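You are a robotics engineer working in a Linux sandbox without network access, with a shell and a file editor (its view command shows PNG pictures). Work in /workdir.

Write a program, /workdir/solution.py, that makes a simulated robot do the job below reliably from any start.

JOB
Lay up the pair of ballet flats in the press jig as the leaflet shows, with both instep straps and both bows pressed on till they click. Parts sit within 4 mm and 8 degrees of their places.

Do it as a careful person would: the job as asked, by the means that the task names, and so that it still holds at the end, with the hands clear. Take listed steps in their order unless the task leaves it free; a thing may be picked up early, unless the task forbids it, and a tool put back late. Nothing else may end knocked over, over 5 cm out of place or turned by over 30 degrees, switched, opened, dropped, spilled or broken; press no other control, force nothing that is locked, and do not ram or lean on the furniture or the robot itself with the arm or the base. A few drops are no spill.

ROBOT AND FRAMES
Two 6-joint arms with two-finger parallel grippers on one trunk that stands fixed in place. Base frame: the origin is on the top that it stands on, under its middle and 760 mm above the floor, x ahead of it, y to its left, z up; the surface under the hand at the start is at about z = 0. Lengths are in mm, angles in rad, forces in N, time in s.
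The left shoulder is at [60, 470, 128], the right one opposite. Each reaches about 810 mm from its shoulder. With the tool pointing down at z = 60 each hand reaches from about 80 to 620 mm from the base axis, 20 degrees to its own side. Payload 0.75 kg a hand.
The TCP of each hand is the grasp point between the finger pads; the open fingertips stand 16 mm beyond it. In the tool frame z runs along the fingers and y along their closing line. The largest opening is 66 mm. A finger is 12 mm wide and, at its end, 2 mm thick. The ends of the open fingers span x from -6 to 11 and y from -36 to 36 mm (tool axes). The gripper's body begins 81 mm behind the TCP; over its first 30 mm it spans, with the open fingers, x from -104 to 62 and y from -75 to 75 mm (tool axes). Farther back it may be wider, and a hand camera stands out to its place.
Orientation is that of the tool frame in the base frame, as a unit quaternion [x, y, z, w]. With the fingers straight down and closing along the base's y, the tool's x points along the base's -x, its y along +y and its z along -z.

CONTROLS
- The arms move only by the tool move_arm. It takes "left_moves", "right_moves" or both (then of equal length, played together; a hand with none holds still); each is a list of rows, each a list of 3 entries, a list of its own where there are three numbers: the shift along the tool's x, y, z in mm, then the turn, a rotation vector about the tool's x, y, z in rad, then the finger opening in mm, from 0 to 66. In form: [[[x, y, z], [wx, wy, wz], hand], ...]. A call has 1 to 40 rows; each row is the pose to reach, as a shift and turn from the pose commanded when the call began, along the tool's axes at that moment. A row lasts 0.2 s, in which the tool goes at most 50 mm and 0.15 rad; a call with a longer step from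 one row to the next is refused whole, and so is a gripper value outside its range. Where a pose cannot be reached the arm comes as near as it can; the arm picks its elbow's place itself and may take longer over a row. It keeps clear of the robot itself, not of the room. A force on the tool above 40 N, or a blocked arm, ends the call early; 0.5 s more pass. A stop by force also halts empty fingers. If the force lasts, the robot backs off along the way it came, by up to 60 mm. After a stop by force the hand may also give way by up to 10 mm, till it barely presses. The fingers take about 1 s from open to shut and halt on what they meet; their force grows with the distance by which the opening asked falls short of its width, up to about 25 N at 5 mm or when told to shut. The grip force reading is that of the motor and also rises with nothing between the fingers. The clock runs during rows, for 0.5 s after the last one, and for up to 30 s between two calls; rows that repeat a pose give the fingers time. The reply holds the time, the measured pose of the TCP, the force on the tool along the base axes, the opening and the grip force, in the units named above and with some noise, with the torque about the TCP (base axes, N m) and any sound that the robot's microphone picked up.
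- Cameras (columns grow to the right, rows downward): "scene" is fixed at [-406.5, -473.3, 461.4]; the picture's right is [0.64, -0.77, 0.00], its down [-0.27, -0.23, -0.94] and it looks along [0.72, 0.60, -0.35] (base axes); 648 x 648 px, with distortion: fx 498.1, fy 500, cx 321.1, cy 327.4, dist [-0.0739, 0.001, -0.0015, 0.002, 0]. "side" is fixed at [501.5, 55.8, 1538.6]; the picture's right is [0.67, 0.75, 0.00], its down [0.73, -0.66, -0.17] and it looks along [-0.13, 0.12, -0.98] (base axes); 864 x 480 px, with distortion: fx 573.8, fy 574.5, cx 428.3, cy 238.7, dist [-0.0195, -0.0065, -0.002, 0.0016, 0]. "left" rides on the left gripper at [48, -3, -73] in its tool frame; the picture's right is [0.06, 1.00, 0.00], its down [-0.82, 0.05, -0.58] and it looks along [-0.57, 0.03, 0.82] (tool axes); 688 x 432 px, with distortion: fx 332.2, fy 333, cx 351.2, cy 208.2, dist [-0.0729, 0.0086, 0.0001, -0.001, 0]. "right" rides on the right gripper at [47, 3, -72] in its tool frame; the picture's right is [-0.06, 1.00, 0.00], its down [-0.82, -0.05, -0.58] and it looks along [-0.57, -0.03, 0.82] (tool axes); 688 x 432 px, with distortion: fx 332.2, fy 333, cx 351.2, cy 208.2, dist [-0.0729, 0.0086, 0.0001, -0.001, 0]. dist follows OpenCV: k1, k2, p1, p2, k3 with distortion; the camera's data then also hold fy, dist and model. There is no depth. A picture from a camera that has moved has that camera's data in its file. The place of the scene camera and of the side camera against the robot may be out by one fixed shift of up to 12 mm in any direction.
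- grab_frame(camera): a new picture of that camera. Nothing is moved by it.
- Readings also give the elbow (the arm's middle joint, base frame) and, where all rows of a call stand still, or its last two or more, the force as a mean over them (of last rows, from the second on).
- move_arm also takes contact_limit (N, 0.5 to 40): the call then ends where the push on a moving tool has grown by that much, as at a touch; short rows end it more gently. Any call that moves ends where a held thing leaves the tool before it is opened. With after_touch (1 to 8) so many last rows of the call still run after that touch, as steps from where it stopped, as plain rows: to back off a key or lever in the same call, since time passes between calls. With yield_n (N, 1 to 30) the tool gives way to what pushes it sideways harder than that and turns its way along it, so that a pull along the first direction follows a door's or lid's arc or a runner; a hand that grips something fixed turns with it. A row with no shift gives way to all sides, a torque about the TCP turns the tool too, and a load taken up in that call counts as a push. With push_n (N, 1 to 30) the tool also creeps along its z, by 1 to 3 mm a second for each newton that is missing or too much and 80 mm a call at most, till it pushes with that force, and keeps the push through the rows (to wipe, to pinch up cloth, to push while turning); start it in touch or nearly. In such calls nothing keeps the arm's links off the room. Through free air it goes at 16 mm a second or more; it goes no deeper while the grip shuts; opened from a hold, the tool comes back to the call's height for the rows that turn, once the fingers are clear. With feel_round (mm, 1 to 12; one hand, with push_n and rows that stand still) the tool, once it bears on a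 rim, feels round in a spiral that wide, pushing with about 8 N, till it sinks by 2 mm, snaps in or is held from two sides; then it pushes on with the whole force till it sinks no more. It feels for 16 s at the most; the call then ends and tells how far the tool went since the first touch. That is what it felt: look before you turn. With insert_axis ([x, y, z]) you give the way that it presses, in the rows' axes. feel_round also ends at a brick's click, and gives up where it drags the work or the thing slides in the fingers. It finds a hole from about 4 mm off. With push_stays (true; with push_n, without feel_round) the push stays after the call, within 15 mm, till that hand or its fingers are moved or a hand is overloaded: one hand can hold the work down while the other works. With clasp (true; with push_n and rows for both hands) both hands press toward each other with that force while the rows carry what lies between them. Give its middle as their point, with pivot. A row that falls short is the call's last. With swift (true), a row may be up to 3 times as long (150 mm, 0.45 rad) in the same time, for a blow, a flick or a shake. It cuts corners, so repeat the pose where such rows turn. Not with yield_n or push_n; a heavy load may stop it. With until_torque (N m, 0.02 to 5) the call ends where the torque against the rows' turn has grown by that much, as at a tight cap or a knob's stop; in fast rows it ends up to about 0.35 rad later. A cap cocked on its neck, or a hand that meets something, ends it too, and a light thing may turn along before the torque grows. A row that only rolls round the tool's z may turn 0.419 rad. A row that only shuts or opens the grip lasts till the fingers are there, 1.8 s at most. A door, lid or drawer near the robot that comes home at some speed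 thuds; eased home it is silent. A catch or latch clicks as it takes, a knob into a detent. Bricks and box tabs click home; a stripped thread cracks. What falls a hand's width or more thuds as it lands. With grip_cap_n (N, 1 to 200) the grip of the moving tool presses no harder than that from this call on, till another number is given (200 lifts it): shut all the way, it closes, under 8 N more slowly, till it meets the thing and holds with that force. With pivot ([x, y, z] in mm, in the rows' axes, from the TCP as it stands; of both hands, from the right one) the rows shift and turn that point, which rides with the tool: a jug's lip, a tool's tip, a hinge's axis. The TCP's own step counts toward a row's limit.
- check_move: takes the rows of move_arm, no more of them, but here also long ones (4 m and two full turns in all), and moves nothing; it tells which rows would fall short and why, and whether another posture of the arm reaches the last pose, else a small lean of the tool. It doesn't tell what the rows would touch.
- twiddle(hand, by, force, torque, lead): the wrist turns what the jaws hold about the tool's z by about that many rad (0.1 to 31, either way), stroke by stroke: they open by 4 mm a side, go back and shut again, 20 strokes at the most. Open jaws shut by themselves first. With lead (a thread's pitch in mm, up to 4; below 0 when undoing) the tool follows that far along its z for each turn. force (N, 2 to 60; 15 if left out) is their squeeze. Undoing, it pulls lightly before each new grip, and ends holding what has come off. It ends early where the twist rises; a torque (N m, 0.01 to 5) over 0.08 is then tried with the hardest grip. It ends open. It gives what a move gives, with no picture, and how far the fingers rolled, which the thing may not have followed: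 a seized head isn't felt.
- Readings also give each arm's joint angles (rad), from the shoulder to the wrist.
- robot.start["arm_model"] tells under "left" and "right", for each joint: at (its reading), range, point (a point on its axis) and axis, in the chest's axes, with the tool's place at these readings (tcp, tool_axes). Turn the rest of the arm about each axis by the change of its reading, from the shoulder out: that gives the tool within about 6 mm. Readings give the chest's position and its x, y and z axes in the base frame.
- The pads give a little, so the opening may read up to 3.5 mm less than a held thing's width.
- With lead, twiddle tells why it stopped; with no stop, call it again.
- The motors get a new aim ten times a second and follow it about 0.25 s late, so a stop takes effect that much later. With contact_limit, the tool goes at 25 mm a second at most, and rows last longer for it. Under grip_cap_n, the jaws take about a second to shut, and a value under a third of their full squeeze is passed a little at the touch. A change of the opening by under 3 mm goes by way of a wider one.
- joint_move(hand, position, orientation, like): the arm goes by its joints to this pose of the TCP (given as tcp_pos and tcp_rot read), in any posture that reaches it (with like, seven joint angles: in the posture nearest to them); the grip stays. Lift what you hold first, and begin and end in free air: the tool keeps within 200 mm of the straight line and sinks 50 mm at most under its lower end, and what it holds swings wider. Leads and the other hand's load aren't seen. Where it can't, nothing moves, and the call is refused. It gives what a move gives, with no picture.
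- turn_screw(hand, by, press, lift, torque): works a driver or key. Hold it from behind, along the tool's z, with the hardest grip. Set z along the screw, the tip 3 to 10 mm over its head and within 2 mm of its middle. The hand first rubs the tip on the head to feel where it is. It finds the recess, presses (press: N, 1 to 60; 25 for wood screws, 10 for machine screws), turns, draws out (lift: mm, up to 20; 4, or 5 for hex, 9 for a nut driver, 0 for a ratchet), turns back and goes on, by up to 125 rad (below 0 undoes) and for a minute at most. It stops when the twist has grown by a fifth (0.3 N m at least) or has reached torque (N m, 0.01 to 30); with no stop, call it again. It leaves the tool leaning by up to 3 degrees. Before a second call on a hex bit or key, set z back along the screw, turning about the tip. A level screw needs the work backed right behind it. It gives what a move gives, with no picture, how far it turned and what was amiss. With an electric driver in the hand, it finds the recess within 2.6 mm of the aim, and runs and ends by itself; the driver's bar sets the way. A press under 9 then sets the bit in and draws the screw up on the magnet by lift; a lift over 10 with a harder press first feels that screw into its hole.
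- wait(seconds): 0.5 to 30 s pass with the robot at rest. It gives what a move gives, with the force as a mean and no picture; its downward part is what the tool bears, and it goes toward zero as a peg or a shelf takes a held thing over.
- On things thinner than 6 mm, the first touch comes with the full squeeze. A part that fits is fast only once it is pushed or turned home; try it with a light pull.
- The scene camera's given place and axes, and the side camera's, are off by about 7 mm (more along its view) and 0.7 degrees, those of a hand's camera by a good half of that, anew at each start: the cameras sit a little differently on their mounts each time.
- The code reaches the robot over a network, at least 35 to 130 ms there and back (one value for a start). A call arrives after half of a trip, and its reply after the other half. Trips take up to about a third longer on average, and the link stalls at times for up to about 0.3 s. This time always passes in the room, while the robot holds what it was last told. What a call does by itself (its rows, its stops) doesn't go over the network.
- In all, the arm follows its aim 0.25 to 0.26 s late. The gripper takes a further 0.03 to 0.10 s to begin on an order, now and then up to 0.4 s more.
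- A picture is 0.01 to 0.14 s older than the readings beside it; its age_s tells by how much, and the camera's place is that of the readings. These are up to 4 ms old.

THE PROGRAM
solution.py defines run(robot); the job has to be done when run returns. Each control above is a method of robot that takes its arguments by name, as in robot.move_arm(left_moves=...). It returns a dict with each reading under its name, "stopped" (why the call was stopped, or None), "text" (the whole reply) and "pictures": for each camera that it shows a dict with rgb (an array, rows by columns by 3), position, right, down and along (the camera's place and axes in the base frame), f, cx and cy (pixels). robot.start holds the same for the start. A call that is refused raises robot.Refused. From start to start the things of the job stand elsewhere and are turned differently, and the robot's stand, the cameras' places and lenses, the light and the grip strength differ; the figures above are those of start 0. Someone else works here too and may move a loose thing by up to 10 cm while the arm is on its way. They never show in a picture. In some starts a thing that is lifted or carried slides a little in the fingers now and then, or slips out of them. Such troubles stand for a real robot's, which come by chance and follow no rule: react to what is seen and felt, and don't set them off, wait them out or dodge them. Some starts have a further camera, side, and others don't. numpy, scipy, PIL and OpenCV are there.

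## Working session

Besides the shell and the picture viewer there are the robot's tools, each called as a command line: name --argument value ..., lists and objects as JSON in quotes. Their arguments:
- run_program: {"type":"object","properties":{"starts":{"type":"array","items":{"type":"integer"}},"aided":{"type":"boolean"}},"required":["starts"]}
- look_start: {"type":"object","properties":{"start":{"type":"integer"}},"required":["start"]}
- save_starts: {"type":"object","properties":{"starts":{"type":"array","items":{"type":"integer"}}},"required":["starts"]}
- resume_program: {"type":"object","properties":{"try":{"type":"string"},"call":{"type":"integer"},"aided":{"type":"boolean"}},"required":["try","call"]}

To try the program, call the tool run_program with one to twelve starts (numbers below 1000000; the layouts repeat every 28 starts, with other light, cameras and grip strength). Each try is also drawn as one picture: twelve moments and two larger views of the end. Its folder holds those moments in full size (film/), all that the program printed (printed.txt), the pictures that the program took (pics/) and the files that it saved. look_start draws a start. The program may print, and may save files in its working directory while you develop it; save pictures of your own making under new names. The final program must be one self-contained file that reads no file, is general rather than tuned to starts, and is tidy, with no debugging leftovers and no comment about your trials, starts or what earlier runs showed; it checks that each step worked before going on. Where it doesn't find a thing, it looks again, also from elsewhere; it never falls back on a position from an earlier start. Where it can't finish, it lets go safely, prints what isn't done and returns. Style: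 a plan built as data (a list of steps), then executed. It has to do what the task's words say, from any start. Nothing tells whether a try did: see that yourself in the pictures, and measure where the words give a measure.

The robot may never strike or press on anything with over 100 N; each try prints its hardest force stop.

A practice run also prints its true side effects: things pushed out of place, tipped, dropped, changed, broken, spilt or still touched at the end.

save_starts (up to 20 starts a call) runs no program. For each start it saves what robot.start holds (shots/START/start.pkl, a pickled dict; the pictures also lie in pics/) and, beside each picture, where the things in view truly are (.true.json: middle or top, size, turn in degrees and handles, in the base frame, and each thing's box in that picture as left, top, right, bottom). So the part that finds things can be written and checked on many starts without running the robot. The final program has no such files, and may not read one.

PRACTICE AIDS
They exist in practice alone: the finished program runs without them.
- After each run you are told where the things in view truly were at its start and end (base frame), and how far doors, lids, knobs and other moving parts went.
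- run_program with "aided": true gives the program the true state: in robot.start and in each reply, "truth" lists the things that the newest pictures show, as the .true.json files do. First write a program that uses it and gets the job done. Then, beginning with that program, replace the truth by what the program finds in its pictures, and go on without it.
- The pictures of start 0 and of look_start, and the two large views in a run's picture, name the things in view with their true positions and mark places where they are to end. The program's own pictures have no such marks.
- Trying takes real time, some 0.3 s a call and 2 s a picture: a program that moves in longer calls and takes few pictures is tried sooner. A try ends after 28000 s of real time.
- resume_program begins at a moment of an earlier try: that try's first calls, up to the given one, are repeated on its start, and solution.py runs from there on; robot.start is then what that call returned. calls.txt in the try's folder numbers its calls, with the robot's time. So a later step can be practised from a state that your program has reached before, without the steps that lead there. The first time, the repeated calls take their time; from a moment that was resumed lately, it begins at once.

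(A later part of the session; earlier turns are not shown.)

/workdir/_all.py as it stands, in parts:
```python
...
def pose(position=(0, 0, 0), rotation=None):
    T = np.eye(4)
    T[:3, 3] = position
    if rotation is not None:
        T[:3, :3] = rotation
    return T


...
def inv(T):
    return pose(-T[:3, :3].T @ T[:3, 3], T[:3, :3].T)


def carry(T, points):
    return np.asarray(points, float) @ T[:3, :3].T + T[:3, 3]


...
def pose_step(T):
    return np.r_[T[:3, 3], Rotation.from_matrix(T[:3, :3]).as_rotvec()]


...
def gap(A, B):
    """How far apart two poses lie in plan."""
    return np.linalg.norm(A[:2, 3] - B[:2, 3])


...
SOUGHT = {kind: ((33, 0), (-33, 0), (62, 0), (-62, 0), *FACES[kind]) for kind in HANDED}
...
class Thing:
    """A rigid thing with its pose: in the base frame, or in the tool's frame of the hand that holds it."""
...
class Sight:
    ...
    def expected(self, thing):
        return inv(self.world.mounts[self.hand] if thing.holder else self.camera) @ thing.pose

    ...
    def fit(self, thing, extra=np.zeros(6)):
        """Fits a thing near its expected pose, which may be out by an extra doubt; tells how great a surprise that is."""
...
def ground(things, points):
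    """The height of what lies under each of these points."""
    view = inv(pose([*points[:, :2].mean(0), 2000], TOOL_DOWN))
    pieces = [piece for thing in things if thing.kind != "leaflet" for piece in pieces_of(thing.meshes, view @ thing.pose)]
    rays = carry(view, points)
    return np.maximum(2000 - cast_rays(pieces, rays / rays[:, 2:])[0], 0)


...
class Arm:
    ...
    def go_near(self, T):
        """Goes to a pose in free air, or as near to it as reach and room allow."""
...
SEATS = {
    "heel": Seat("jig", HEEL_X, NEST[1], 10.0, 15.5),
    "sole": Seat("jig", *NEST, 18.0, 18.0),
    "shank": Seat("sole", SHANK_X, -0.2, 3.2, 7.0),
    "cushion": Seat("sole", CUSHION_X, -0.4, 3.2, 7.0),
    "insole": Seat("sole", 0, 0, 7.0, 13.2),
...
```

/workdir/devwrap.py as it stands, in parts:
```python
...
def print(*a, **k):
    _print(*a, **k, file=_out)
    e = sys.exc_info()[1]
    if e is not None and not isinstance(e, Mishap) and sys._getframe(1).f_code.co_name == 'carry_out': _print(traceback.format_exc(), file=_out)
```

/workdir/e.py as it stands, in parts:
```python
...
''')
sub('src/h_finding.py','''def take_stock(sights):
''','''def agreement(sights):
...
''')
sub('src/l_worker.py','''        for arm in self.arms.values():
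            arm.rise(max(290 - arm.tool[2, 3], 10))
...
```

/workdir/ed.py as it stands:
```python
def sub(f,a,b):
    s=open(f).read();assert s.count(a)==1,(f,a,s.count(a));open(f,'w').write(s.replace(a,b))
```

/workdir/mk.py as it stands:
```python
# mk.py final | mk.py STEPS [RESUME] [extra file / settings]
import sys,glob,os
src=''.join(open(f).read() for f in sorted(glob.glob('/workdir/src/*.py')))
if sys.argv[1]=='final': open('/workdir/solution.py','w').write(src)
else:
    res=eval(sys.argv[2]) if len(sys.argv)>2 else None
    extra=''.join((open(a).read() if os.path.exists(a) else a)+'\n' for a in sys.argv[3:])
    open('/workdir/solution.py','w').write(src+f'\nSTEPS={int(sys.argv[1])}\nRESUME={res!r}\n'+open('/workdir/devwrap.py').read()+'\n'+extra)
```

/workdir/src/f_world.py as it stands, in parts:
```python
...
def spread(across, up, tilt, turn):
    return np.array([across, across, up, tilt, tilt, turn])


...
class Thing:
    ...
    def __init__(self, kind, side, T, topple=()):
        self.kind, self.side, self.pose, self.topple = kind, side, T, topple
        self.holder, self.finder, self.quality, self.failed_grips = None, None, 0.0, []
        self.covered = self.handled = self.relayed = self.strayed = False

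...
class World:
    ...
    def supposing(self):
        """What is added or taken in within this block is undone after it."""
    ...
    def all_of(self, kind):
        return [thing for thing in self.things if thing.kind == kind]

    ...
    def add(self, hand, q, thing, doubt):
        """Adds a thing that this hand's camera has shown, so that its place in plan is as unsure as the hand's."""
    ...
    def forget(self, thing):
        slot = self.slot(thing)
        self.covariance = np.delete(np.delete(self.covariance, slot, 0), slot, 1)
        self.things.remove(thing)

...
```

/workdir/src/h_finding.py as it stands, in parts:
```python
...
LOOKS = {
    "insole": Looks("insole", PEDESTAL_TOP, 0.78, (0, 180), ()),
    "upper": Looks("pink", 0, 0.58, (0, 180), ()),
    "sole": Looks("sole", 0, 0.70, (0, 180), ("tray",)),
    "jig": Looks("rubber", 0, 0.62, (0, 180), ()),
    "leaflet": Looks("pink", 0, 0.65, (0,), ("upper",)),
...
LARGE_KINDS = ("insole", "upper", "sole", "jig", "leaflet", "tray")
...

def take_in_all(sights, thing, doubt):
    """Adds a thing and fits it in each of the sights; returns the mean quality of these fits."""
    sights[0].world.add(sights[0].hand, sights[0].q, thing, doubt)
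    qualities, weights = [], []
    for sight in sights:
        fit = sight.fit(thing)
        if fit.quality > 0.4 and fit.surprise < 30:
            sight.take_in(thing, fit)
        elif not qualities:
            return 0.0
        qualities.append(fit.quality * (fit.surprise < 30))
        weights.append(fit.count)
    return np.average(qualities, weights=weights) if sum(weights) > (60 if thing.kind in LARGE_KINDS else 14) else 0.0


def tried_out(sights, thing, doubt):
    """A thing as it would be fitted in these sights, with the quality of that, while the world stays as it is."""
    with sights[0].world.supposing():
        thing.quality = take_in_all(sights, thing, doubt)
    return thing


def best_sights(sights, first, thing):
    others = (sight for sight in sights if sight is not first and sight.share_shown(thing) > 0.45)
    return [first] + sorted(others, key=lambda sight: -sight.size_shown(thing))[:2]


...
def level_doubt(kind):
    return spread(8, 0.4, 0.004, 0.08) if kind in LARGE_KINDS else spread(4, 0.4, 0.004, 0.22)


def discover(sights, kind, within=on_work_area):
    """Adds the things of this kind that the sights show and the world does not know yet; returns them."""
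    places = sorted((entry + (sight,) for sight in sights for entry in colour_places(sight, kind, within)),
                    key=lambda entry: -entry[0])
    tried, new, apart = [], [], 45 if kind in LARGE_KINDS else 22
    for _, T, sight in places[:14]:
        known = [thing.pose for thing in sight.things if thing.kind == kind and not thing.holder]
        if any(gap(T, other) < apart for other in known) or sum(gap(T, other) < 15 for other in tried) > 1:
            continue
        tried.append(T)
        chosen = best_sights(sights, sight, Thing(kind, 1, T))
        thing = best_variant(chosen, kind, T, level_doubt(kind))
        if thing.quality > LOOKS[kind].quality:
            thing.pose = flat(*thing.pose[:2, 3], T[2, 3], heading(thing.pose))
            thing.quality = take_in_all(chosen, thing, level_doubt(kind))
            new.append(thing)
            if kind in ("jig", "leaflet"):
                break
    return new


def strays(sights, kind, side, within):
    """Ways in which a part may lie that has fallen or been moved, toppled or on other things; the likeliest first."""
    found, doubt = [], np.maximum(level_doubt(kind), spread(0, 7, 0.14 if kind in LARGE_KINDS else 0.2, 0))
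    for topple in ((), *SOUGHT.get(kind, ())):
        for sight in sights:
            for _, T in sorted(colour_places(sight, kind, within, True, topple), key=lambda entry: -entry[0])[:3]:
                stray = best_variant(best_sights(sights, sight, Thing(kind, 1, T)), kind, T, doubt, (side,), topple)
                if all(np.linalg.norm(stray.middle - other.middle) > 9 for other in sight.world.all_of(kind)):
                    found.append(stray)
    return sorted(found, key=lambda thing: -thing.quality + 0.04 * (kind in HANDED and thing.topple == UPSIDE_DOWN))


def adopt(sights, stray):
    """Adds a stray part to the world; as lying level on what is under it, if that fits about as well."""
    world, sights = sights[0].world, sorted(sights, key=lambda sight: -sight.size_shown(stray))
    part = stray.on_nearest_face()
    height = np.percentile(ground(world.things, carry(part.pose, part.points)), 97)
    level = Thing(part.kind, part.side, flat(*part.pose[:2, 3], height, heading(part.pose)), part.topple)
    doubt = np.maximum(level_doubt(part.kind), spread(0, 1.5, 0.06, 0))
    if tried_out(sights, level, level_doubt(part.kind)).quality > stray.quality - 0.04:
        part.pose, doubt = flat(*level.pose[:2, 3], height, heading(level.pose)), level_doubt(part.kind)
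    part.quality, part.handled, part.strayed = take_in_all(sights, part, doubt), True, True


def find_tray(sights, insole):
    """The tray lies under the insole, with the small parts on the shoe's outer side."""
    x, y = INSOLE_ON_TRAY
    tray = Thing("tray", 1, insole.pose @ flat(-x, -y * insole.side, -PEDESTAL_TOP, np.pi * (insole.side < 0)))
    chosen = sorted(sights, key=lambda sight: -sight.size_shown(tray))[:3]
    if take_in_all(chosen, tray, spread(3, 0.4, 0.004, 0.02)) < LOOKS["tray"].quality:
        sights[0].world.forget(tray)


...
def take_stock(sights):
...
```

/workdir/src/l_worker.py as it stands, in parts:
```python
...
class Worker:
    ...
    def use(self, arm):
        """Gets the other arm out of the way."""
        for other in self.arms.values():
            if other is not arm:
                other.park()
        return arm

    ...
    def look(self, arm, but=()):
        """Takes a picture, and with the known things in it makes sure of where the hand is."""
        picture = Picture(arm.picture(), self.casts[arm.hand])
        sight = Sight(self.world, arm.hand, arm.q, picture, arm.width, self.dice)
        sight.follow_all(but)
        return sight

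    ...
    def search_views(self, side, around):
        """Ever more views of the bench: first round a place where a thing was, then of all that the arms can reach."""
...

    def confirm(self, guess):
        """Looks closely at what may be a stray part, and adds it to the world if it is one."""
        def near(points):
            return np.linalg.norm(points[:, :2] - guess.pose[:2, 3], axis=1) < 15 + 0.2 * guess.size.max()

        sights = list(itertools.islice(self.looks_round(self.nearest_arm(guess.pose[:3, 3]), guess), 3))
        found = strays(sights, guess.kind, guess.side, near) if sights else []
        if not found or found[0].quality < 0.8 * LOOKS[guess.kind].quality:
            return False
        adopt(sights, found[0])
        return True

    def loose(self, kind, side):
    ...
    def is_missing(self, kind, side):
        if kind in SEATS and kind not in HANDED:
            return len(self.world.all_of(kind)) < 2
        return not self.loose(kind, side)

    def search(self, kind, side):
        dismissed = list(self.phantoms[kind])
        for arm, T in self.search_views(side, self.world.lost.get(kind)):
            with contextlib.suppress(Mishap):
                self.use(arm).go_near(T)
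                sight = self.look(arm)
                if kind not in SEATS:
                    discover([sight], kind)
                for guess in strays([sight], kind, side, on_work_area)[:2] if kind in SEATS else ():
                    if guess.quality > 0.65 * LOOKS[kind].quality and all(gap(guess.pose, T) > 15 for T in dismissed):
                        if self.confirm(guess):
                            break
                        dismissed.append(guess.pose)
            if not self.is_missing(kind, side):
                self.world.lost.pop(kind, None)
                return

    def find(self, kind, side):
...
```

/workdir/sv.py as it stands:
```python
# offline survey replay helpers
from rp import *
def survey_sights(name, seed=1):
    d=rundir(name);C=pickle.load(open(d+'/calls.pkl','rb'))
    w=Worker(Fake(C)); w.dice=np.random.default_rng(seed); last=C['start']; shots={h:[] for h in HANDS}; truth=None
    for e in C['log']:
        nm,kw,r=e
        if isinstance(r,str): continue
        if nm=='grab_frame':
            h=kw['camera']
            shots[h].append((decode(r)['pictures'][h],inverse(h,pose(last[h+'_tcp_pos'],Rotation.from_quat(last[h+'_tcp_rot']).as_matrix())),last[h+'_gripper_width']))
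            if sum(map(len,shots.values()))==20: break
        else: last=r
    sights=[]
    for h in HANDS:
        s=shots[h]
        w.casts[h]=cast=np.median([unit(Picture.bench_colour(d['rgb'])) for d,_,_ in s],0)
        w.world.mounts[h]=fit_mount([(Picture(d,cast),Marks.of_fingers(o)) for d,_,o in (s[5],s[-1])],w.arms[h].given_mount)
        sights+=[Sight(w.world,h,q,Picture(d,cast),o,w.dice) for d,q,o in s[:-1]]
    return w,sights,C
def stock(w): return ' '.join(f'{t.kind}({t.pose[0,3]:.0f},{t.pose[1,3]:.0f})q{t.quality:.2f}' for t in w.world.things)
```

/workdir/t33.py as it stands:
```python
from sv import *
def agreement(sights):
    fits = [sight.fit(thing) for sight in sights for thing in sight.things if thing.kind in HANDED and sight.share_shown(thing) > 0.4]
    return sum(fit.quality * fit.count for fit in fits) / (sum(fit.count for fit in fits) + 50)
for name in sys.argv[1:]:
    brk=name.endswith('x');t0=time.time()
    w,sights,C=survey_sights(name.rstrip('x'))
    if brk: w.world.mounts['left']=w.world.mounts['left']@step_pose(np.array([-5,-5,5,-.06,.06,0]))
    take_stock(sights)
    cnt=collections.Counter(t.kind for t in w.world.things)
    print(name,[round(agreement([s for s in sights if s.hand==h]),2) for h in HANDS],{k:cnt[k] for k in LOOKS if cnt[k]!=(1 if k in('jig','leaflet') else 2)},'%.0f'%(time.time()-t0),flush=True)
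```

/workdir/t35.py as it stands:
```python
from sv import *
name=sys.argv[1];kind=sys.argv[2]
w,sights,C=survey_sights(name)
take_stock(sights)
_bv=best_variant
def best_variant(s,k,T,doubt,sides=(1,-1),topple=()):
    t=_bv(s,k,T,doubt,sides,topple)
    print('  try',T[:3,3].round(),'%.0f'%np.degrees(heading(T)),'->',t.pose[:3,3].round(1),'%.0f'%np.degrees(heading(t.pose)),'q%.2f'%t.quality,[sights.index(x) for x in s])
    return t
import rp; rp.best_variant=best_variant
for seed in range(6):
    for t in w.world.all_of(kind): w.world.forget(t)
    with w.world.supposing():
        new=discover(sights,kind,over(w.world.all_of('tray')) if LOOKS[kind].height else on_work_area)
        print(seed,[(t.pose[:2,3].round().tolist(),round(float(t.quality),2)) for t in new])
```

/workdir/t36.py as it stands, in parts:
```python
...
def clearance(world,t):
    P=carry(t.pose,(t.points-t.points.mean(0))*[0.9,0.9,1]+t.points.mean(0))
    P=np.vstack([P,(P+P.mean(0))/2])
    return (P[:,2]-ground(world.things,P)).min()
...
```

```bash
cd /workdir && python3 - <<'E'
from ed import sub
sub('src/h_finding.py',"""        qualities.append(fit.quality * (fit.surprise < 30))
""","""        qualities.append(min(fit.quality, fit.weakest + 0.15) * (fit.surprise < 30))
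""")
sub('src/h_finding.py',"""def strays(sights, kind, side, within):
""",'''def clearance(things, thing):
    """How high a thing would hang over what lies under it; below 0 if it would be sunk in that."""
    points = carry(thing.pose, thing.points * [0.9, 0.9, 1])
    points = np.vstack([points, (points + thing.middle) / 2])
    return (points[:, 2] - ground(things, points)).min()


def strays(sights, kind, side, within):
''')
sub('src/h_finding.py',"""key=lambda entry: -entry[0])[:3]:
                stray = best_variant(best_sights(sights, sight, Thing(kind, 1, T)), kind, T, doubt, (side,), topple)
""","""key=lambda entry: -entry[0])[:most]:
                stray = best_variant(best_sights(sights, sight, Thing(kind, 1, T)), kind, T, doubt, (side,), topple)
                stray.quality -= np.clip(0.03 * abs(clearance(sight.things, stray)) - 0.1, 0, 0.2)
""")
sub('src/h_finding.py',"""    for topple in ((), *SOUGHT.get(kind, ())):
""","""    most = 3 if kind in LARGE_KINDS else 6
    for topple in ((), *SOUGHT.get(kind, ())):
""")
sub('src/l_worker.py','''    def confirm(self, guess):
        """Looks closely at what may be a stray part, and adds it to the world if it is one."""
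''','''    def examine(self, guess):
        """Looks closely at what may be a stray part; returns the way in which it lies, if any, with these sights."""
''')
sub('src/l_worker.py','''        found = strays(sights, guess.kind, guess.side, near) if sights else []
        if not found or found[0].quality < 0.8 * LOOKS[guess.kind].quality:
            return False
        adopt(sights, found[0])
        return True
''','''        found = strays(sights, guess.kind, guess.side, near)[:1]
        return [(sights, stray) for stray in found if stray.quality > 0.8 * LOOKS[guess.kind].quality]
''')
sub('src/l_worker.py','''        dismissed = list(self.phantoms[kind])
        for arm, T in self.search_views(side, self.world.lost.get(kind)):
            with contextlib.suppress(Mishap):
                self.use(arm).go_near(T)
                sight = self.look(arm)
                if kind not in SEATS:
                    discover([sight], kind)
                for guess in strays([sight], kind, side, on_work_area)[:2] if kind in SEATS else ():
                    if guess.quality > 0.65 * LOOKS[kind].quality and all(gap(guess.pose, T) > 15 for T in dismissed):
                        if self.confirm(guess):
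                            break
                        dismissed.append(guess.pose)
            if not self.is_missing(kind, side):
                self.world.lost.pop(kind, None)
                return
''','''        """Looks till a missing thing shows clearly; a doubtful one is taken only if there is no better anywhere."""
        examined, doubtful, clear = list(self.phantoms[kind]), [], 0.95 * LOOKS[kind].quality
        for arm, T in self.search_views(side, self.world.lost.pop(kind, None)):
            with contextlib.suppress(Mishap):
                self.use(arm).go_near(T)
                sight = self.look(arm)
                if kind not in SEATS:
                    discover([sight], kind)
                for guess in strays([sight], kind, side, on_work_area)[:3] if kind in SEATS else ():
                    if guess.quality > 0.68 * clear and all(gap(guess.pose, T) > 15 for T in examined):
                        examined.append(guess.pose)
                        doubtful += self.examine(guess)
                        if doubtful and doubtful[-1][1].quality > clear:
                            adopt(*doubtful.pop())
                            break
            if not self.is_missing(kind, side):
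                return
        if doubtful:
            adopt(*max(doubtful, key=lambda entry: entry[1].quality))
''')
E
grep -n "lost" src/*.py devwrap.py | cut -c1-150; python3 t36.py '02[5-8]*' shank | cut -c1-170;  python3 t35.py 028_start103 shank | grep -v try;  python3 t35.py 025_start87 shank | grep -v try
```

```text
src/f_world.py:57:        self.mounts, self.postures, self.things, self.lost = {}, {}, [], {}
src/f_world.py:116:        self.lost[thing.kind] = around
src/k_grips.py:156:    distances += [np.linalg.norm(points[:, :2] - around[:2], axis=1) - 70 for around in world.lost.values()]
src/l_worker.py:137:        for arm, T in self.search_views(side, self.world.lost.pop(kind, None)):
devwrap.py:80:        print('   SEARCH', kind, self.robot.npic - n, f'views cpu {time.process_time() - t0:.0f}:', *map(tell, new), truth_near(self, ki
025_start84 | shank | REAL | 0 | 0.89 | [130. -57.  -1.] q0.88 w0.80/297 c-3.4 | [130. -56.  -2.] q0.78 w0.71/294 c-4.4 | [134. -62.   2.] q0.72 w0.49/304 c-2.0
025_start87 | shank | REAL | 0 | 0.91 | [ 234. -232.   15.] q0.93 w0.88/312 c-0.6 | [ 231. -235.   15.] q0.92 w0.89/311 c-0.1 | [ 230. -235.   15.] q0.91 w0.88/312 c-0.3
025_start91 | shank | ---- | 0 | 0.82 | [297. -57.  22.] q0.82 w0.70/176 c0.1 | [297. -56.  21.] q0.82 w0.72/200 c-0.7 | [292. -57.  23.] q0.48 w0.61/115 c-11.8
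027_start95 | shank | REAL | 0 | 0.96 | [385. 520.  15.] q0.95 w0.91/298 c-0.7 | [384. 522.  15.] q0.95 w0.90/270 c-0.7 | [383. 520.  15.] q0.95 w0.90/296 c-0.7
027_start97 | shank | REAL | 0 | 0.96 | [386. 369.  -0.] q0.96 w0.91/297 c-1.3 | [386. 369.   0.] q0.96 w0.89/298 c-1.1 | [386. 369.  -0.] q0.96 w0.90/297 c-1.1
028_start100 | shank | REAL | 0 | 0.94 | [328. 469.  15.] q0.97 w0.83/294 c-0.6 | [327. 469.  15.] q0.96 w0.93/293 c-0.5 | [327. 470.  15.] q0.92 w0.91/294 c-0.5
028_start102 | shank | REAL | 0 | 0.99 | [ 298. -289.   18.] q0.99 w0.97/238 c-0.8 | [ 298. -288.   19.] q0.98 w0.97/141 c-0.1 | [ 298. -289.   18.] q0.91 w0.96/96 c-1.3
028_start103 | shank | ---- | 0 | 0.65 | [273.  77.  14.] q0.55 w0.59/196 c-6.6 | [256.  78.  38.] q0.47 w0.35/185 c0.7 | [269.  74.  17.] q0.45 w0.38/190 c-13.1
028_start103 | shank | ---- | 0 | 0.96 | [300.  75.  20.] q0.51 w0.52/283 c2.5 | [294.  70.  16.] q0.45 w0.58/149 c-18.5 | [300.  81.  23.] q0.44 w0.58/288 c3.8
028_start103 | shank | ---- | 0 | 0.72 | [282.   5.  14.] q0.44 w0.15/307 c-0.5 | [256.  -3.   3.] q0.39 w0.18/124 c-3.4 | [270. -11.  19.] q0.35 w0.18/258 c-1.3
028_start103 | shank | ---- | 0 | 0.76 | [296.  76.  18.] q0.54 w0.24/206 c1.8 | [291.  69.  19.] q0.53 w0.69/126 c-12.2 | [294.  74.  10.] q0.50 w0.64/105 c-13.9
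028_start103 | shank | ---- | 0 | 0.82 | [263.  -8.   4.] q0.62 w0.21/261 c-1.5 | [296.  -8.   5.] q0.38 w0.26/274 c-0.3 | [287.   5.  23.] q0.35 w0.23/265 c-0.4
028_start103 | shank | ---- | 0 | 0.68 | [336. 110.  17.] q0.49 w0.41/259 c1.6 | [325.  84.  25.] q0.46 w0.29/251 c-2.9 | [318.  82.  10.] q0.37 w0.36/139 c-5.4
028_start103 | shank | ---- | 0 | 0.83 | [308.  -8.   8.] q0.51 w0.34/259 c1.8 | [301.  -4.  10.] q0.48 w0.26/268 c3.6 | [325.  -4.   8.] q0.44 w0.29/245 c2.4
028_start104 | shank | REAL | 0 | 0.96 | [360. 546.  14.] q0.96 w0.89/247 c-1.2 | [358. 546.  15.] q0.95 w0.89/216 c-1.0 | [360. 547.  14.] q0.93 w0.84/250 c-1.3
028_start104 | shank | REAL | 0 | 0.94 | [ 244. -309.   15.] q0.96 w0.92/298 c-0.3 | [ 246. -308.   15.] q0.95 w0.92/269 c-0.3 | [ 245. -308.   15.] q0.83 w0.76/234 c-1.1
028_start105 | shank | ---- | 0 | 0.67 | [312.  74.  13.] q0.70 w0.00/0 c-14.6 | [293.  86.  20.] q0.52 w0.30/266 c3.5 | [298.  74.  16.] q0.39 w0.51/88 c-15.6
028_start105 | shank | ---- | 0 | 0.72 | [266.   8.  33.] q0.33 w0.30/236 c1.9 | [322.   8.  12.] q0.29 w0.06/263 c-0.1 | [314.  20.  18.] q0.19 w0.12/276 c-18.1
028_start105 | shank | ---- | 0 | 0.89 | [313.   0.  10.] q0.51 w0.35/196 c0.8 | [324.   7.   1.] q0.33 w0.17/91 c-11.1 | [307.  16.  25.] q0.30 w0.38/231 c0.0
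028_start105 | shank | ---- | 0 | 0.86 | [289.  -1.   5.] q0.50 w0.28/234 c0.1 | [298.  17.  19.] q0.35 w0.18/234 c1.3 | [309.  10.  16.] q0.32 w0.15/264 c1.2
028_start98 | shank | REAL | 0 | 0.87 | [293.  52.  22.] q0.89 w0.64/113 c-2.2 | [294.  52.  23.] q0.88 w0.87/160 c-1.7 | [292.  52.  20.] q0.74 w0.70/79 c-5.0
0 [([367.0, 530.0], 0.0), ([231.0, -329.0], 0.86)]
1 [([231.0, -330.0], 0.88), ([367.0, 530.0], 0.92)]
2 [([231.0, -329.0], 0.86), ([367.0, 532.0], 0.8)]
3 [([367.0, 530.0], 0.83), ([231.0, -330.0], 0.85)]
4 [([367.0, 531.0], 0.83), ([231.0, -330.0], 0.86)]
5 [([368.0, 532.0], 0.88), ([230.0, -329.0], 0.8)]
0 [([231.0, -229.0], 0.88), ([393.0, 663.0], 0.91)]
1 [([231.0, -230.0], 0.9), ([394.0, 663.0], 0.86)]
2 [([231.0, -229.0], 0.92), ([391.0, 663.0], 0.9)]
3 [([231.0, -229.0], 0.9), ([395.0, 663.0], 0.95)]
4 [([231.0, -229.0], 0.9), ([392.0, 663.0], 0.77)]
5 [([231.0, -229.0], 0.91), ([392.0, 663.0], 0.87)]
```

```bash
cd /workdir && python3 - <<'E'
from ed import sub
sub('src/h_finding.py','''    """Adds a thing and fits it in each of the sights; returns the mean quality of these fits."""
    sights[0].world.add(sights[0].hand, sights[0].q, thing, doubt)
    qualities, weights = [], []
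''','''    """Adds a thing, fits it in each of the sights and notes how well it shows in these."""
    sights[0].world.add(sights[0].hand, sights[0].q, thing, doubt)
    thing.quality, scores, weights = 0.0, [], []
''')
sub('src/h_finding.py','''        elif not qualities:
            return 0.0
        qualities.append(min(fit.quality, fit.weakest + 0.15) * (fit.surprise < 30))
        weights.append(fit.count)
    return np.average(qualities, weights=weights) if sum(weights) > (60 if thing.kind in LARGE_KINDS else 14) else 0.0
''','''        elif not scores:
            return
        scores.append((fit.quality, fit.weakest) if fit.surprise < 30 else (0, 0))
        weights.append(fit.count)
    if sum(weights) > (60 if thing.kind in LARGE_KINDS else 14):
        thing.quality, thing.weakest = np.average(scores, 0, weights)
''')
sub('src/h_finding.py','''        thing.quality = take_in_all(sights, thing, doubt)
''','''        take_in_all(sights, thing, doubt)
''')
sub('src/h_finding.py','''            thing.quality = take_in_all(chosen, thing, level_doubt(kind))
''','''            take_in_all(chosen, thing, level_doubt(kind))
''')
sub('src/h_finding.py','''    part.quality, part.handled, part.strayed = take_in_all(sights, part, doubt), True, True
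''','''    part.handled = part.strayed = True
    take_in_all(sights, part, doubt)
''')
sub('src/h_finding.py','''    if take_in_all(chosen, tray, spread(3, 0.4, 0.004, 0.02)) < LOOKS["tray"].quality:
''','''    take_in_all(chosen, tray, spread(3, 0.4, 0.004, 0.02))
    if tray.quality < LOOKS["tray"].quality:
''')
sub('src/h_finding.py','''def clearance(things, thing):
    """How high a thing would hang over what lies under it; below 0 if it would be sunk in that."""
    points = carry(thing.pose, thing.points * [0.9, 0.9, 1])
    points = np.vstack([points, (points + thing.middle) / 2])
    return (points[:, 2] - ground(things, points)).min()
''','''def credibility(stray, things):
    """A stray's quality, less what speaks against it: a side with no edge, or that it does not rest on anything."""
    points = carry(stray.pose, stray.points * [0.9, 0.9, 1])
    points = np.vstack([points, (points + stray.middle) / 2])
    clearance = (points[:, 2] - ground(things, points)).min()
    return min(stray.quality, stray.weakest + 0.15) - np.clip(0.03 * abs(clearance) - 0.1, 0, 0.2)
''')
sub('src/h_finding.py','''                stray.quality -= np.clip(0.03 * abs(clearance(sight.things, stray)) - 0.1, 0, 0.2)
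''','''                stray.quality = credibility(stray, sight.things)
''')
sub('src/h_finding.py','''    if tried_out(sights, level, level_doubt(part.kind)).quality > stray.quality - 0.04:
''','''    if credibility(tried_out(sights, level, level_doubt(part.kind)), world.things) > stray.quality - 0.04:
''')
sub('src/f_world.py','''        self.holder, self.finder, self.quality, self.failed_grips = None, None, 0.0, []
''','''        self.holder, self.finder, self.failed_grips = None, None, []
        self.quality = self.weakest = 0.0
''')
sub('src/l_worker.py','self.world.lost.pop(kind, None)):','self.world.lost.get(kind)):')
sub('src/l_worker.py','''            if not self.is_missing(kind, side):
                return
        if doubtful:
            adopt(*max(doubtful, key=lambda entry: entry[1].quality))
''','''            if not self.is_missing(kind, side):
                break
        if doubtful and self.is_missing(kind, side):
            adopt(*max(doubtful, key=lambda entry: entry[1].quality))
        if not self.is_missing(kind, side):
            self.world.lost.pop(kind, None)
''')
E
cat > t37.py <<'E'
from sv import *
w,sights,C=survey_sights('028_start103')
take_stock(sights)
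t=max(w.world.all_of('shank'),key=lambda t:t.pose[1,3]);T=t.pose.copy();w.world.forget(t)
for n in (1,5,6,0):
  for k in range(8):
    with w.world.supposing():
        t=Thing('shank',1,T);w.world.add('left',sights[n].q,t,level_doubt('shank'))
        f=sights[n].fit(t);print(n,'q%.2f w%.2f n%d s%.0f'%(f.quality,f.weakest,f.count,f.surprise),pose_step(inv(sights[n].expected(t))@f.pose).round(2))
E
python3 t37.py
```

```text
1 q0.96 w0.90 n48 s0 [-0.63 -1.66  3.02 -0.   -0.    0.  ]
1 q0.96 w0.90 n48 s0 [-0.58 -1.63  2.97  0.   -0.    0.  ]
1 q0.92 w0.85 n34 s0 [-0.02 -1.1   2.09 -0.01 -0.    0.  ]
1 q0.96 w0.89 n47 s0 [-0.13 -1.22  2.24  0.   -0.    0.  ]
1 q0.96 w0.90 n48 s0 [-0.66 -1.68  3.06  0.   -0.    0.  ]
1 q0.96 w0.90 n47 s0 [-0.13 -1.21  2.24  0.   -0.    0.  ]
1 q0.95 w0.91 n48 s0 [-0.43 -1.49  2.73 -0.   -0.    0.  ]
1 q0.96 w0.90 n48 s0 [-0.56 -1.61  2.93  0.   -0.    0.  ]
5 q0.97 w0.96 n39 s0 [-1.05  0.17 -0.14  0.    0.    0.  ]
5 q0.96 w0.95 n28 s0 [-0.92  0.21 -0.33  0.    0.    0.01]
5 q0.96 w0.95 n28 s0 [-0.99  0.2  -0.26  0.    0.    0.01]
5 q0.96 w0.95 n28 s0 [-1.01  0.2  -0.25  0.    0.    0.01]
5 q0.96 w0.96 n28 s0 [-0.92  0.2  -0.33  0.    0.    0.01]
5 q0.97 w0.97 n29 s0 [-0.89  0.23 -0.29  0.    0.    0.  ]
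5 q0.98 w0.98 n39 s0 [-1.04  0.18 -0.02  0.    0.   -0.  ]
5 q0.98 w0.97 n39 s0 [-1.06  0.18  0.08  0.    0.   -0.  ]
6 q0.66 w0.59 n40 s1 [ 2.25  0.04  1.76 -0.   -0.    0.  ]
6 q0.68 w0.61 n40 s1 [ 2.35  0.04  1.49 -0.   -0.    0.  ]
6 q0.66 w0.60 n40 s1 [ 2.22  0.04  1.83 -0.   -0.    0.  ]
6 q0.70 w0.64 n40 s1 [ 2.3   0.04  1.58 -0.   -0.    0.  ]
6 q0.68 w0.61 n40 s1 [ 2.34  0.04  1.49 -0.   -0.    0.  ]
6 q0.70 w0.64 n40 s1 [ 2.39  0.04  1.39 -0.   -0.    0.  ]
6 q0.70 w0.64 n40 s1 [ 2.24  0.04  1.72 -0.   -0.    0.  ]
6 q0.68 w0.61 n40 s1 [ 2.32  0.04  1.54 -0.   -0.    0.  ]
0 q0.92 w0.74 n13 s0 [ 0.21 -0.12 -0.36 -0.01  0.   -0.01]
0 q0.99 w0.98 n12 s0 [ 3.03  0.04 -0.46  0.    0.    0.01]
0 q0.89 w0.84 n12 s1 [ 3.35  0.37 -1.05 -0.    0.    0.01]
0 q0.89 w0.84 n12 s1 [ 3.32  0.32 -0.96 -0.    0.    0.01]
0 q0.91 w0.86 n12 s0 [ 3.2   0.29 -0.98 -0.01  0.    0.01]
0 q0.82 w0.76 n13 s1 [ 3.36  0.38 -1.08 -0.    0.    0.01]
0 q0.97 w0.93 n12 s1 [ 3.16  0.14 -0.53  0.    0.    0.01]
0 q0.00 w0.00 n0 s3 [ 3.61  1.79 -2.35 -0.02 -0.03  0.04]
```

```bash
cd /workdir && sed -i 's/sum(gap(T, other) < 15 for other in tried) > 1/sum(gap(T, other) < 15 for other in tried) > 2/' src/h_finding.py && python3 t33.py 028_start103 028_start105 025_start87 022_start57 && python3 mk.py 6 None "DROPS={'shank':0.8}" "DROP_AT=['way','way','way','over','lift']" && python3 -c "import solution"
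```

```text
028_start103 [np.float64(0.81), np.float64(0.88)] {} 25
028_start105 [np.float64(0.83), np.float64(0.85)] {'bow': 1} 27
025_start87 [np.float64(0.81), np.float64(0.85)] {} 26
022_start57 [np.float64(0.84), np.float64(0.82)] {'bow': 1} 25
```

run_program --starts '[103,105,107,108,109,110,111,112]' --aided true

```text
start 103: the program ran to its end; ended at 708 s after 644 calls; force stops 3, the hardest at 45 N; side effects: none; picture: runs/029_start103/film.png
truly, at the start (base frame, mm): low heel middle [552.0, 458.0, 7.0], turned 91.0 degrees; left cup sole middle [139.0, 197.0, 7.0], turned -179.0 degrees; steel shank middle [376.0, 531.0, 17.0], turned -93.0 degrees; forefoot cushion middle [303.0, 534.0, 17.0], turned -93.0 degrees; left insole middle [307.0, 454.0, 17.0], turned -93.0 degrees; gel heel pad middle [241.0, 538.0, 18.0], turned -93.0 degrees; left pink upper middle [303.0, 295.0, 22.0], turned -100.0 degrees; low heel middle [226.0, -427.0, 7.0], turned -176.0 degrees; right cup sole middle [316.0, -113.0, 7.0], turned -77.0 degrees; steel shank middle [240.0, -330.0, 17.0], turned -90.0 degrees; forefoot cushion middle [313.0, -330.0, 17.0], turned -90.0 degrees; right insole middle [295.0, -250.0, 17.0], turned -90.0 degrees; gel heel pad middle [375.0, -330.0, 18.0], turned -90.0 degrees; right pink upper middle [131.0, -33.0, 22.0], turned 1.0 degrees; instep strap middle [249.0, 623.0, 15.0], turned 168.0 degrees; white bow middle [472.0, 549.0, 5.0], turned -102.0 degrees
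truly, at the end (base frame, mm): low heel middle [248.0, 152.0, 17.0], turned -89.0 degrees; left cup sole middle [319.0, 151.0, 25.0], turned -90.0 degrees; steel shank middle [300.0, 151.0, 23.0], turned -90.0 degrees; forefoot cushion middle [303.0, 534.0, 17.0], turned -93.0 degrees; left insole middle [307.0, 454.0, 17.0], turned -93.0 degrees; gel heel pad middle [241.0, 538.0, 18.0], turned -93.0 degrees; left pink upper middle [308.0, 292.0, 22.0], turned -100.0 degrees; low heel middle [248.0, 48.0, 17.0], turned -90.0 degrees; right cup sole middle [319.0, 48.0, 25.0], turned -90.0 degrees; steel shank middle [299.0, 47.0, 23.0], turned 90.0 degrees; forefoot cushion middle [313.0, -330.0, 17.0], turned -90.0 degrees; right insole middle [295.0, -250.0, 17.0], turned -90.0 degrees; gel heel pad middle [375.0, -330.0, 18.0], turned -90.0 degrees; right pink upper middle [131.0, -33.0, 22.0], turned 1.0 degrees; instep strap middle [249.0, 623.0, 15.0], turned 168.0 degrees; white bow middle [472.0, 549.0, 5.0], turned -102.0 degrees

start 105: the program ran to its end; ended at 435 s after 394 calls; force stops 0; side effects: none; picture: runs/029_start105/film.png
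truly, at the start (base frame, mm): low heel middle [508.0, 390.0, 7.0], turned -146.0 degrees; left cup sole middle [297.0, 338.0, 7.0], turned -94.0 degrees; steel shank middle [367.0, 527.0, 17.0], turned -93.0 degrees; forefoot cushion middle [294.0, 530.0, 17.0], turned -93.0 degrees; left insole middle [298.0, 450.0, 17.0], turned -93.0 degrees; gel heel pad middle [232.0, 533.0, 18.0], turned -93.0 degrees; left pink upper middle [110.0, 179.0, 22.0], turned 153.0 degrees; low heel middle [390.0, -167.0, 7.0], turned 125.0 degrees; right cup sole middle [147.0, -226.0, 7.0], turned -2.0 degrees; steel shank middle [266.0, -344.0, 17.0], turned -86.0 degrees; forefoot cushion middle [339.0, -339.0, 17.0], turned -86.0 degrees; right insole middle [315.0, -260.0, 17.0], turned -86.0 degrees; gel heel pad middle [401.0, -334.0, 18.0], turned -86.0 degrees; right pink upper middle [310.0, -72.0, 22.0], turned -89.0 degrees; instep strap middle [270.0, 230.0, 15.0], turned -160.0 degrees; white bow middle [539.0, 489.0, 5.0], turned -133.0 degrees
truly, at the end (base frame, mm): low heel middle [248.0, 152.0, 17.0], turned -90.0 degrees; left cup sole middle [319.0, 151.0, 25.0], turned -90.0 degrees; steel shank middle [300.0, 151.0, 23.0], turned -89.0 degrees; forefoot cushion middle [294.0, 530.0, 17.0], turned -93.0 degrees; left insole middle [298.0, 450.0, 17.0], turned -93.0 degrees; gel heel pad middle [232.0, 533.0, 18.0], turned -93.0 degrees; left pink upper middle [110.0, 179.0, 22.0], turned 153.0 degrees; low heel middle [248.0, 48.0, 17.0], turned -90.0 degrees; right cup sole middle [319.0, 48.0, 25.0], turned -90.0 degrees; steel shank middle [300.0, 48.0, 23.0], turned 89.0 degrees; forefoot cushion middle [339.0, -339.0, 17.0], turned -86.0 degrees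; right insole middle [315.0, -260.0, 17.0], turned -86.0 degrees; gel heel pad middle [401.0, -334.0, 18.0], turned -86.0 degrees; right pink upper middle [310.0, -72.0, 22.0], turned -89.0 degrees; instep strap middle [270.0, 230.0, 15.0], turned -160.0 degrees; white bow middle [539.0, 489.0, 5.0], turned -133.0 degrees

start 107: the program ran to its end; ended at 430 s after 393 calls; force stops 0; side effects: none; picture: runs/029_start107/film.png
truly, at the start (base frame, mm): low heel middle [292.0, 507.0, 7.0], turned -71.0 degrees; left cup sole middle [294.0, 254.0, 7.0], turned -89.0 degrees; steel shank middle [382.0, 422.0, 17.0], turned -91.0 degrees; forefoot cushion middle [309.0, 423.0, 17.0], turned -91.0 degrees; left insole middle [316.0, 343.0, 17.0], turned -91.0 degrees; gel heel pad middle [247.0, 424.0, 18.0], turned -91.0 degrees; left pink upper middle [191.0, 120.0, 22.0], turned -70.0 degrees; low heel middle [525.0, -268.0, 7.0], turned 1.0 degrees; right cup sole middle [252.0, -265.0, 7.0], turned -82.0 degrees; steel shank middle [267.0, -452.0, 17.0], turned -88.0 degrees; forefoot cushion middle [340.0, -449.0, 17.0], turned -88.0 degrees; right insole middle [319.0, -370.0, 17.0], turned -88.0 degrees; gel heel pad middle [402.0, -447.0, 18.0], turned -88.0 degrees; right pink upper middle [303.0, -168.0, 22.0], turned -92.0 degrees; instep strap middle [620.0, 323.0, 15.0], turned 48.0 degrees; white bow middle [518.0, 406.0, 5.0], turned -115.0 degrees
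truly, at the end (base frame, mm): low heel middle [248.0, 52.0, 17.0], turned -90.0 degrees; left cup sole middle [320.0, 51.0, 25.0], turned -90.0 degrees; steel shank middle [301.0, 51.0, 23.0], turned -90.0 degrees; forefoot cushion middle [309.0, 423.0, 17.0], turned -91.0 degrees; left insole middle [316.0, 343.0, 17.0], turned -91.0 degrees; gel heel pad middle [247.0, 424.0, 18.0], turned -91.0 degrees; left pink upper middle [191.0, 120.0, 22.0], turned -70.0 degrees; low heel middle [248.0, -52.0, 17.0], turned -90.0 degrees; right cup sole middle [319.0, -51.0, 25.0], turned -90.0 degrees; steel shank middle [300.0, -51.0, 23.0], turned -90.0 degrees; forefoot cushion middle [340.0, -449.0, 17.0], turned -88.0 degrees; right insole middle [319.0, -370.0, 17.0], turned -88.0 degrees; gel heel pad middle [402.0, -447.0, 18.0], turned -88.0 degrees; right pink upper middle [303.0, -168.0, 22.0], turned -92.0 degrees; instep strap middle [620.0, 323.0, 15.0], turned 48.0 degrees; white bow middle [518.0, 406.0, 5.0], turned -115.0 degrees

start 108: the program ran to its end; ended at 415 s after 377 calls; force stops 0; side effects: none; picture: runs/029_start108/film.png
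truly, at the start (base frame, mm): low heel middle [554.0, 525.0, 7.0], turned -155.0 degrees; left cup sole middle [57.0, 210.0, 7.0], turned -164.0 degrees; steel shank middle [381.0, 472.0, 17.0], turned -95.0 degrees; forefoot cushion middle [308.0, 478.0, 17.0], turned -95.0 degrees; left insole middle [309.0, 398.0, 17.0], turned -95.0 degrees; gel heel pad middle [246.0, 483.0, 18.0], turned -95.0 degrees; left pink upper middle [240.0, 253.0, 22.0], turned -120.0 degrees; low heel middle [589.0, -295.0, 7.0], turned 85.0 degrees; right cup sole middle [353.0, -209.0, 7.0], turned -85.0 degrees; steel shank middle [249.0, -431.0, 17.0], turned -68.0 degrees; forefoot cushion middle [317.0, -404.0, 17.0], turned -68.0 degrees; right insole middle [270.0, -337.0, 17.0], turned -68.0 degrees; gel heel pad middle [374.0, -380.0, 18.0], turned -68.0 degrees; right pink upper middle [236.0, -103.0, 22.0], turned -92.0 degrees; instep strap middle [377.0, 590.0, 15.0], turned -149.0 degrees; white bow middle [472.0, 462.0, 5.0], turned -124.0 degrees
truly, at the end (base frame, mm): low heel middle [248.0, 102.0, 17.0], turned -90.0 degrees; left cup sole middle [319.0, 101.0, 25.0], turned -90.0 degrees; steel shank middle [417.0, 372.0, 6.0], turned -64.0 degrees; forefoot cushion middle [308.0, 478.0, 17.0], turned -95.0 degrees; left insole middle [309.0, 398.0, 17.0], turned -95.0 degrees; gel heel pad middle [246.0, 483.0, 18.0], turned -95.0 degrees; left pink upper middle [240.0, 253.0, 22.0], turned -120.0 degrees; low heel middle [248.0, -2.0, 17.0], turned -90.0 degrees; right cup sole middle [319.0, -1.0, 25.0], turned -90.0 degrees; steel shank middle [249.0, -431.0, 17.0], turned -68.0 degrees; forefoot cushion middle [317.0, -404.0, 17.0], turned -68.0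 degrees; right insole middle [270.0, -337.0, 17.0], turned -68.0 degrees; gel heel pad middle [374.0, -380.0, 18.0], turned -68.0 degrees; right pink upper middle [236.0, -103.0, 22.0], turned -92.0 degrees; instep strap middle [377.0, 590.0, 15.0], turned -149.0 degrees; white bow middle [472.0, 462.0, 5.0], turned -124.0 degrees

start 109: the program ran to its end; ended at 396 s after 371 calls; force stops 0; side effects: none; picture: runs/029_start109/film.png
truly, at the start (base frame, mm): low heel middle [589.0, 379.0, 7.0], turned 176.0 degrees; left cup sole middle [353.0, 197.0, 7.0], turned -140.0 degrees; steel shank middle [371.0, 438.0, 17.0], turned -92.0 degrees; forefoot cushion middle [298.0, 440.0, 17.0], turned -92.0 degrees; left insole middle [303.0, 360.0, 17.0], turned -92.0 degrees; gel heel pad middle [236.0, 442.0, 18.0], turned -92.0 degrees; left pink upper middle [141.0, 27.0, 22.0], turned -174.0 degrees; low heel middle [609.0, -220.0, 7.0], turned 44.0 degrees; right cup sole middle [267.0, -252.0, 7.0], turned -91.0 degrees; steel shank middle [254.0, -442.0, 17.0], turned -87.0 degrees; forefoot cushion middle [327.0, -439.0, 17.0], turned -87.0 degrees; right insole middle [305.0, -360.0, 17.0], turned -87.0 degrees; gel heel pad middle [389.0, -436.0, 18.0], turned -87.0 degrees; right pink upper middle [296.0, -167.0, 22.0], turned -91.0 degrees; instep strap middle [512.0, 455.0, 15.0], turned 145.0 degrees; white bow middle [464.0, 359.0, 5.0], turned -70.0 degrees
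truly, at the end (base frame, mm): low heel middle [248.0, 51.0, 17.0], turned -90.0 degrees; left cup sole middle [319.0, 52.0, 25.0], turned -90.0 degrees; steel shank middle [300.0, 51.0, 23.0], turned -90.0 degrees; forefoot cushion middle [298.0, 440.0, 17.0], turned -92.0 degrees; left insole middle [303.0, 360.0, 17.0], turned -92.0 degrees; gel heel pad middle [236.0, 442.0, 18.0], turned -92.0 degrees; left pink upper middle [141.0, 27.0, 22.0], turned -174.0 degrees; low heel middle [248.0, -52.0, 17.0], turned -89.0 degrees; right cup sole middle [319.0, -51.0, 25.0], turned -90.0 degrees; steel shank middle [299.0, -50.0, 23.0], turned -89.0 degrees; forefoot cushion middle [327.0, -439.0, 17.0], turned -87.0 degrees; right insole middle [305.0, -360.0, 17.0], turned -87.0 degrees; gel heel pad middle [389.0, -436.0, 18.0], turned -87.0 degrees; right pink upper middle [296.0, -167.0, 22.0], turned -91.0 degrees; instep strap middle [512.0, 455.0, 15.0], turned 145.0 degrees; white bow middle [464.0, 359.0, 5.0], turned -70.0 degrees

start 110: the program ran to its end; ended at 433 s after 394 calls; force stops 0; side effects: none; picture: runs/029_start110/film.png
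truly, at the start (base frame, mm): low heel middle [237.0, 540.0, 7.0], turned 138.0 degrees; left cup sole middle [319.0, 264.0, 7.0], turned -90.0 degrees; steel shank middle [381.0, 430.0, 17.0], turned -94.0 degrees; forefoot cushion middle [308.0, 434.0, 17.0], turned -94.0 degrees; left insole middle [311.0, 354.0, 17.0], turned -94.0 degrees; gel heel pad middle [246.0, 438.0, 18.0], turned -94.0 degrees; left pink upper middle [264.0, 168.0, 22.0], turned -85.0 degrees; low heel middle [519.0, -355.0, 7.0], turned 153.0 degrees; right cup sole middle [122.0, -83.0, 7.0], turned -3.0 degrees; steel shank middle [244.0, -411.0, 17.0], turned -89.0 degrees; forefoot cushion middle [317.0, -410.0, 17.0], turned -89.0 degrees; right insole middle [299.0, -330.0, 17.0], turned -89.0 degrees; gel heel pad middle [379.0, -409.0, 18.0], turned -89.0 degrees; right pink upper middle [330.0, -162.0, 22.0], turned -91.0 degrees; instep strap middle [635.0, 409.0, 15.0], turned 50.0 degrees; white bow middle [451.0, 423.0, 5.0], turned -74.0 degrees
truly, at the end (base frame, mm): low heel middle [248.0, 52.0, 17.0], turned -90.0 degrees; left cup sole middle [319.0, 52.0, 25.0], turned -90.0 degrees; steel shank middle [299.0, 51.0, 23.0], turned 90.0 degrees; forefoot cushion middle [308.0, 434.0, 17.0], turned -94.0 degrees; left insole middle [311.0, 354.0, 17.0], turned -94.0 degrees; gel heel pad middle [246.0, 438.0, 18.0], turned -94.0 degrees; left pink upper middle [264.0, 168.0, 22.0], turned -85.0 degrees; low heel middle [248.0, -52.0, 17.0], turned -90.0 degrees; right cup sole middle [319.0, -52.0, 25.0], turned -90.0 degrees; forefoot cushion middle [317.0, -410.0, 17.0], turned -89.0 degrees; right insole middle [298.0, -330.0, 17.0], turned -89.0 degrees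; gel heel pad middle [379.0, -409.0, 18.0], turned -89.0 degrees; right pink upper middle [330.0, -162.0, 22.0], turned -91.0 degrees; instep strap middle [635.0, 409.0, 15.0], turned 50.0 degrees; white bow middle [451.0, 423.0, 5.0], turned -74.0 degrees; instep strap middle [171.0, -251.0, 15.0], turned -1.0 degrees

start 111: the program ran to its end; ended at 394 s after 374 calls; force stops 0; side effects: none; picture: runs/029_start111/film.png
truly, at the start (base frame, mm): low heel middle [453.0, 272.0, 7.0], turned 170.0 degrees; left cup sole middle [299.0, 212.0, 7.0], turned 85.0 degrees; steel shank middle [365.0, 423.0, 17.0], turned -85.0 degrees; forefoot cushion middle [292.0, 417.0, 17.0], turned -85.0 degrees; left insole middle [307.0, 338.0, 17.0], turned -85.0 degrees; gel heel pad middle [230.0, 411.0, 18.0], turned -85.0 degrees; left pink upper middle [163.0, 47.0, 22.0], turned 170.0 degrees; low heel middle [496.0, -281.0, 7.0], turned -5.0 degrees; right cup sole middle [280.0, -240.0, 7.0], turned -82.0 degrees; steel shank middle [228.0, -435.0, 17.0], turned -86.0 degrees; forefoot cushion middle [301.0, -429.0, 17.0], turned -86.0 degrees; right insole middle [277.0, -351.0, 17.0], turned -86.0 degrees; gel heel pad middle [363.0, -424.0, 18.0], turned -86.0 degrees; right pink upper middle [137.0, -139.0, 22.0], turned -88.0 degrees; instep strap middle [517.0, 380.0, 15.0], turned 74.0 degrees; white bow middle [581.0, 301.0, 5.0], turned -107.0 degrees
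truly, at the end (base frame, mm): low heel middle [248.0, 52.0, 17.0], turned -89.0 degrees; left cup sole middle [319.0, 52.0, 25.0], turned -90.0 degrees; steel shank middle [299.0, 53.0, 23.0], turned -90.0 degrees; forefoot cushion middle [292.0, 417.0, 17.0], turned -85.0 degrees; left insole middle [307.0, 338.0, 17.0], turned -85.0 degrees; gel heel pad middle [230.0, 411.0, 18.0], turned -85.0 degrees; left pink upper middle [163.0, 47.0, 22.0], turned 170.0 degrees; low heel middle [248.0, -52.0, 17.0], turned -90.0 degrees; right cup sole middle [319.0, -51.0, 25.0], turned -90.0 degrees; steel shank middle [300.0, -51.0, 23.0], turned -90.0 degrees; forefoot cushion middle [301.0, -429.0, 17.0], turned -86.0 degrees; right insole middle [277.0, -351.0, 17.0], turned -86.0 degrees; gel heel pad middle [363.0, -424.0, 18.0], turned -86.0 degrees; right pink upper middle [137.0, -139.0, 22.0], turned -88.0 degrees; instep strap middle [517.0, 380.0, 15.0], turned 74.0 degrees; white bow middle [581.0, 301.0, 5.0], turned -107.0 degrees

start 112: the program ran to its end; ended at 472 s after 429 calls; force stops 0; side effects: none; picture: runs/029_start112/film.png
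truly, at the start (base frame, mm): low heel middle [551.0, 501.0, 7.0], turned -50.0 degrees; left cup sole middle [294.0, 385.0, 7.0], turned -98.0 degrees; steel shank middle [382.0, 634.0, 17.0], turned -101.0 degrees; forefoot cushion middle [311.0, 648.0, 17.0], turned -101.0 degrees; left insole middle [304.0, 568.0, 17.0], turned -101.0 degrees; gel heel pad middle [250.0, 659.0, 18.0], turned -101.0 degrees; left pink upper middle [87.0, 245.0, 22.0], turned 167.0 degrees; low heel middle [318.0, -318.0, 7.0], turned 100.0 degrees; right cup sole middle [300.0, -53.0, 7.0], turned -89.0 degrees; steel shank middle [240.0, -230.0, 17.0], turned -90.0 degrees; forefoot cushion middle [313.0, -230.0, 17.0], turned -90.0 degrees; right insole middle [295.0, -150.0, 17.0], turned -90.0 degrees; gel heel pad middle [375.0, -230.0, 18.0], turned -90.0 degrees; right pink upper middle [287.0, 38.0, 22.0], turned -85.0 degrees; instep strap middle [471.0, 765.0, 15.0], turned 164.0 degrees; white bow middle [515.0, 594.0, 5.0], turned -63.0 degrees
truly, at the end (base frame, mm): low heel middle [248.0, 252.0, 17.0], turned -90.0 degrees; left cup sole middle [319.0, 252.0, 25.0], turned -90.0 degrees; steel shank middle [300.0, 251.0, 23.0], turned -90.0 degrees; forefoot cushion middle [311.0, 647.0, 17.0], turned -101.0 degrees; left insole middle [303.0, 567.0, 17.0], turned -101.0 degrees; gel heel pad middle [250.0, 659.0, 18.0], turned -101.0 degrees; left pink upper middle [87.0, 245.0, 22.0], turned 167.0 degrees; low heel middle [248.0, 148.0, 17.0], turned -90.0 degrees; right cup sole middle [319.0, 148.0, 25.0], turned -90.0 degrees; steel shank middle [300.0, 148.0, 23.0], turned -91.0 degrees; forefoot cushion middle [313.0, -230.0, 17.0], turned -90.0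 degrees; right insole middle [295.0, -150.0, 17.0], turned -90.0 degrees; gel heel pad middle [375.0, -230.0, 18.0], turned -90.0 degrees; right pink upper middle [287.0, 38.0, 22.0], turned -85.0 degrees; instep strap middle [471.0, 765.0, 15.0], turned 164.0 degrees; white bow middle [515.0, 594.0, 5.0], turned -63.0 degrees
```

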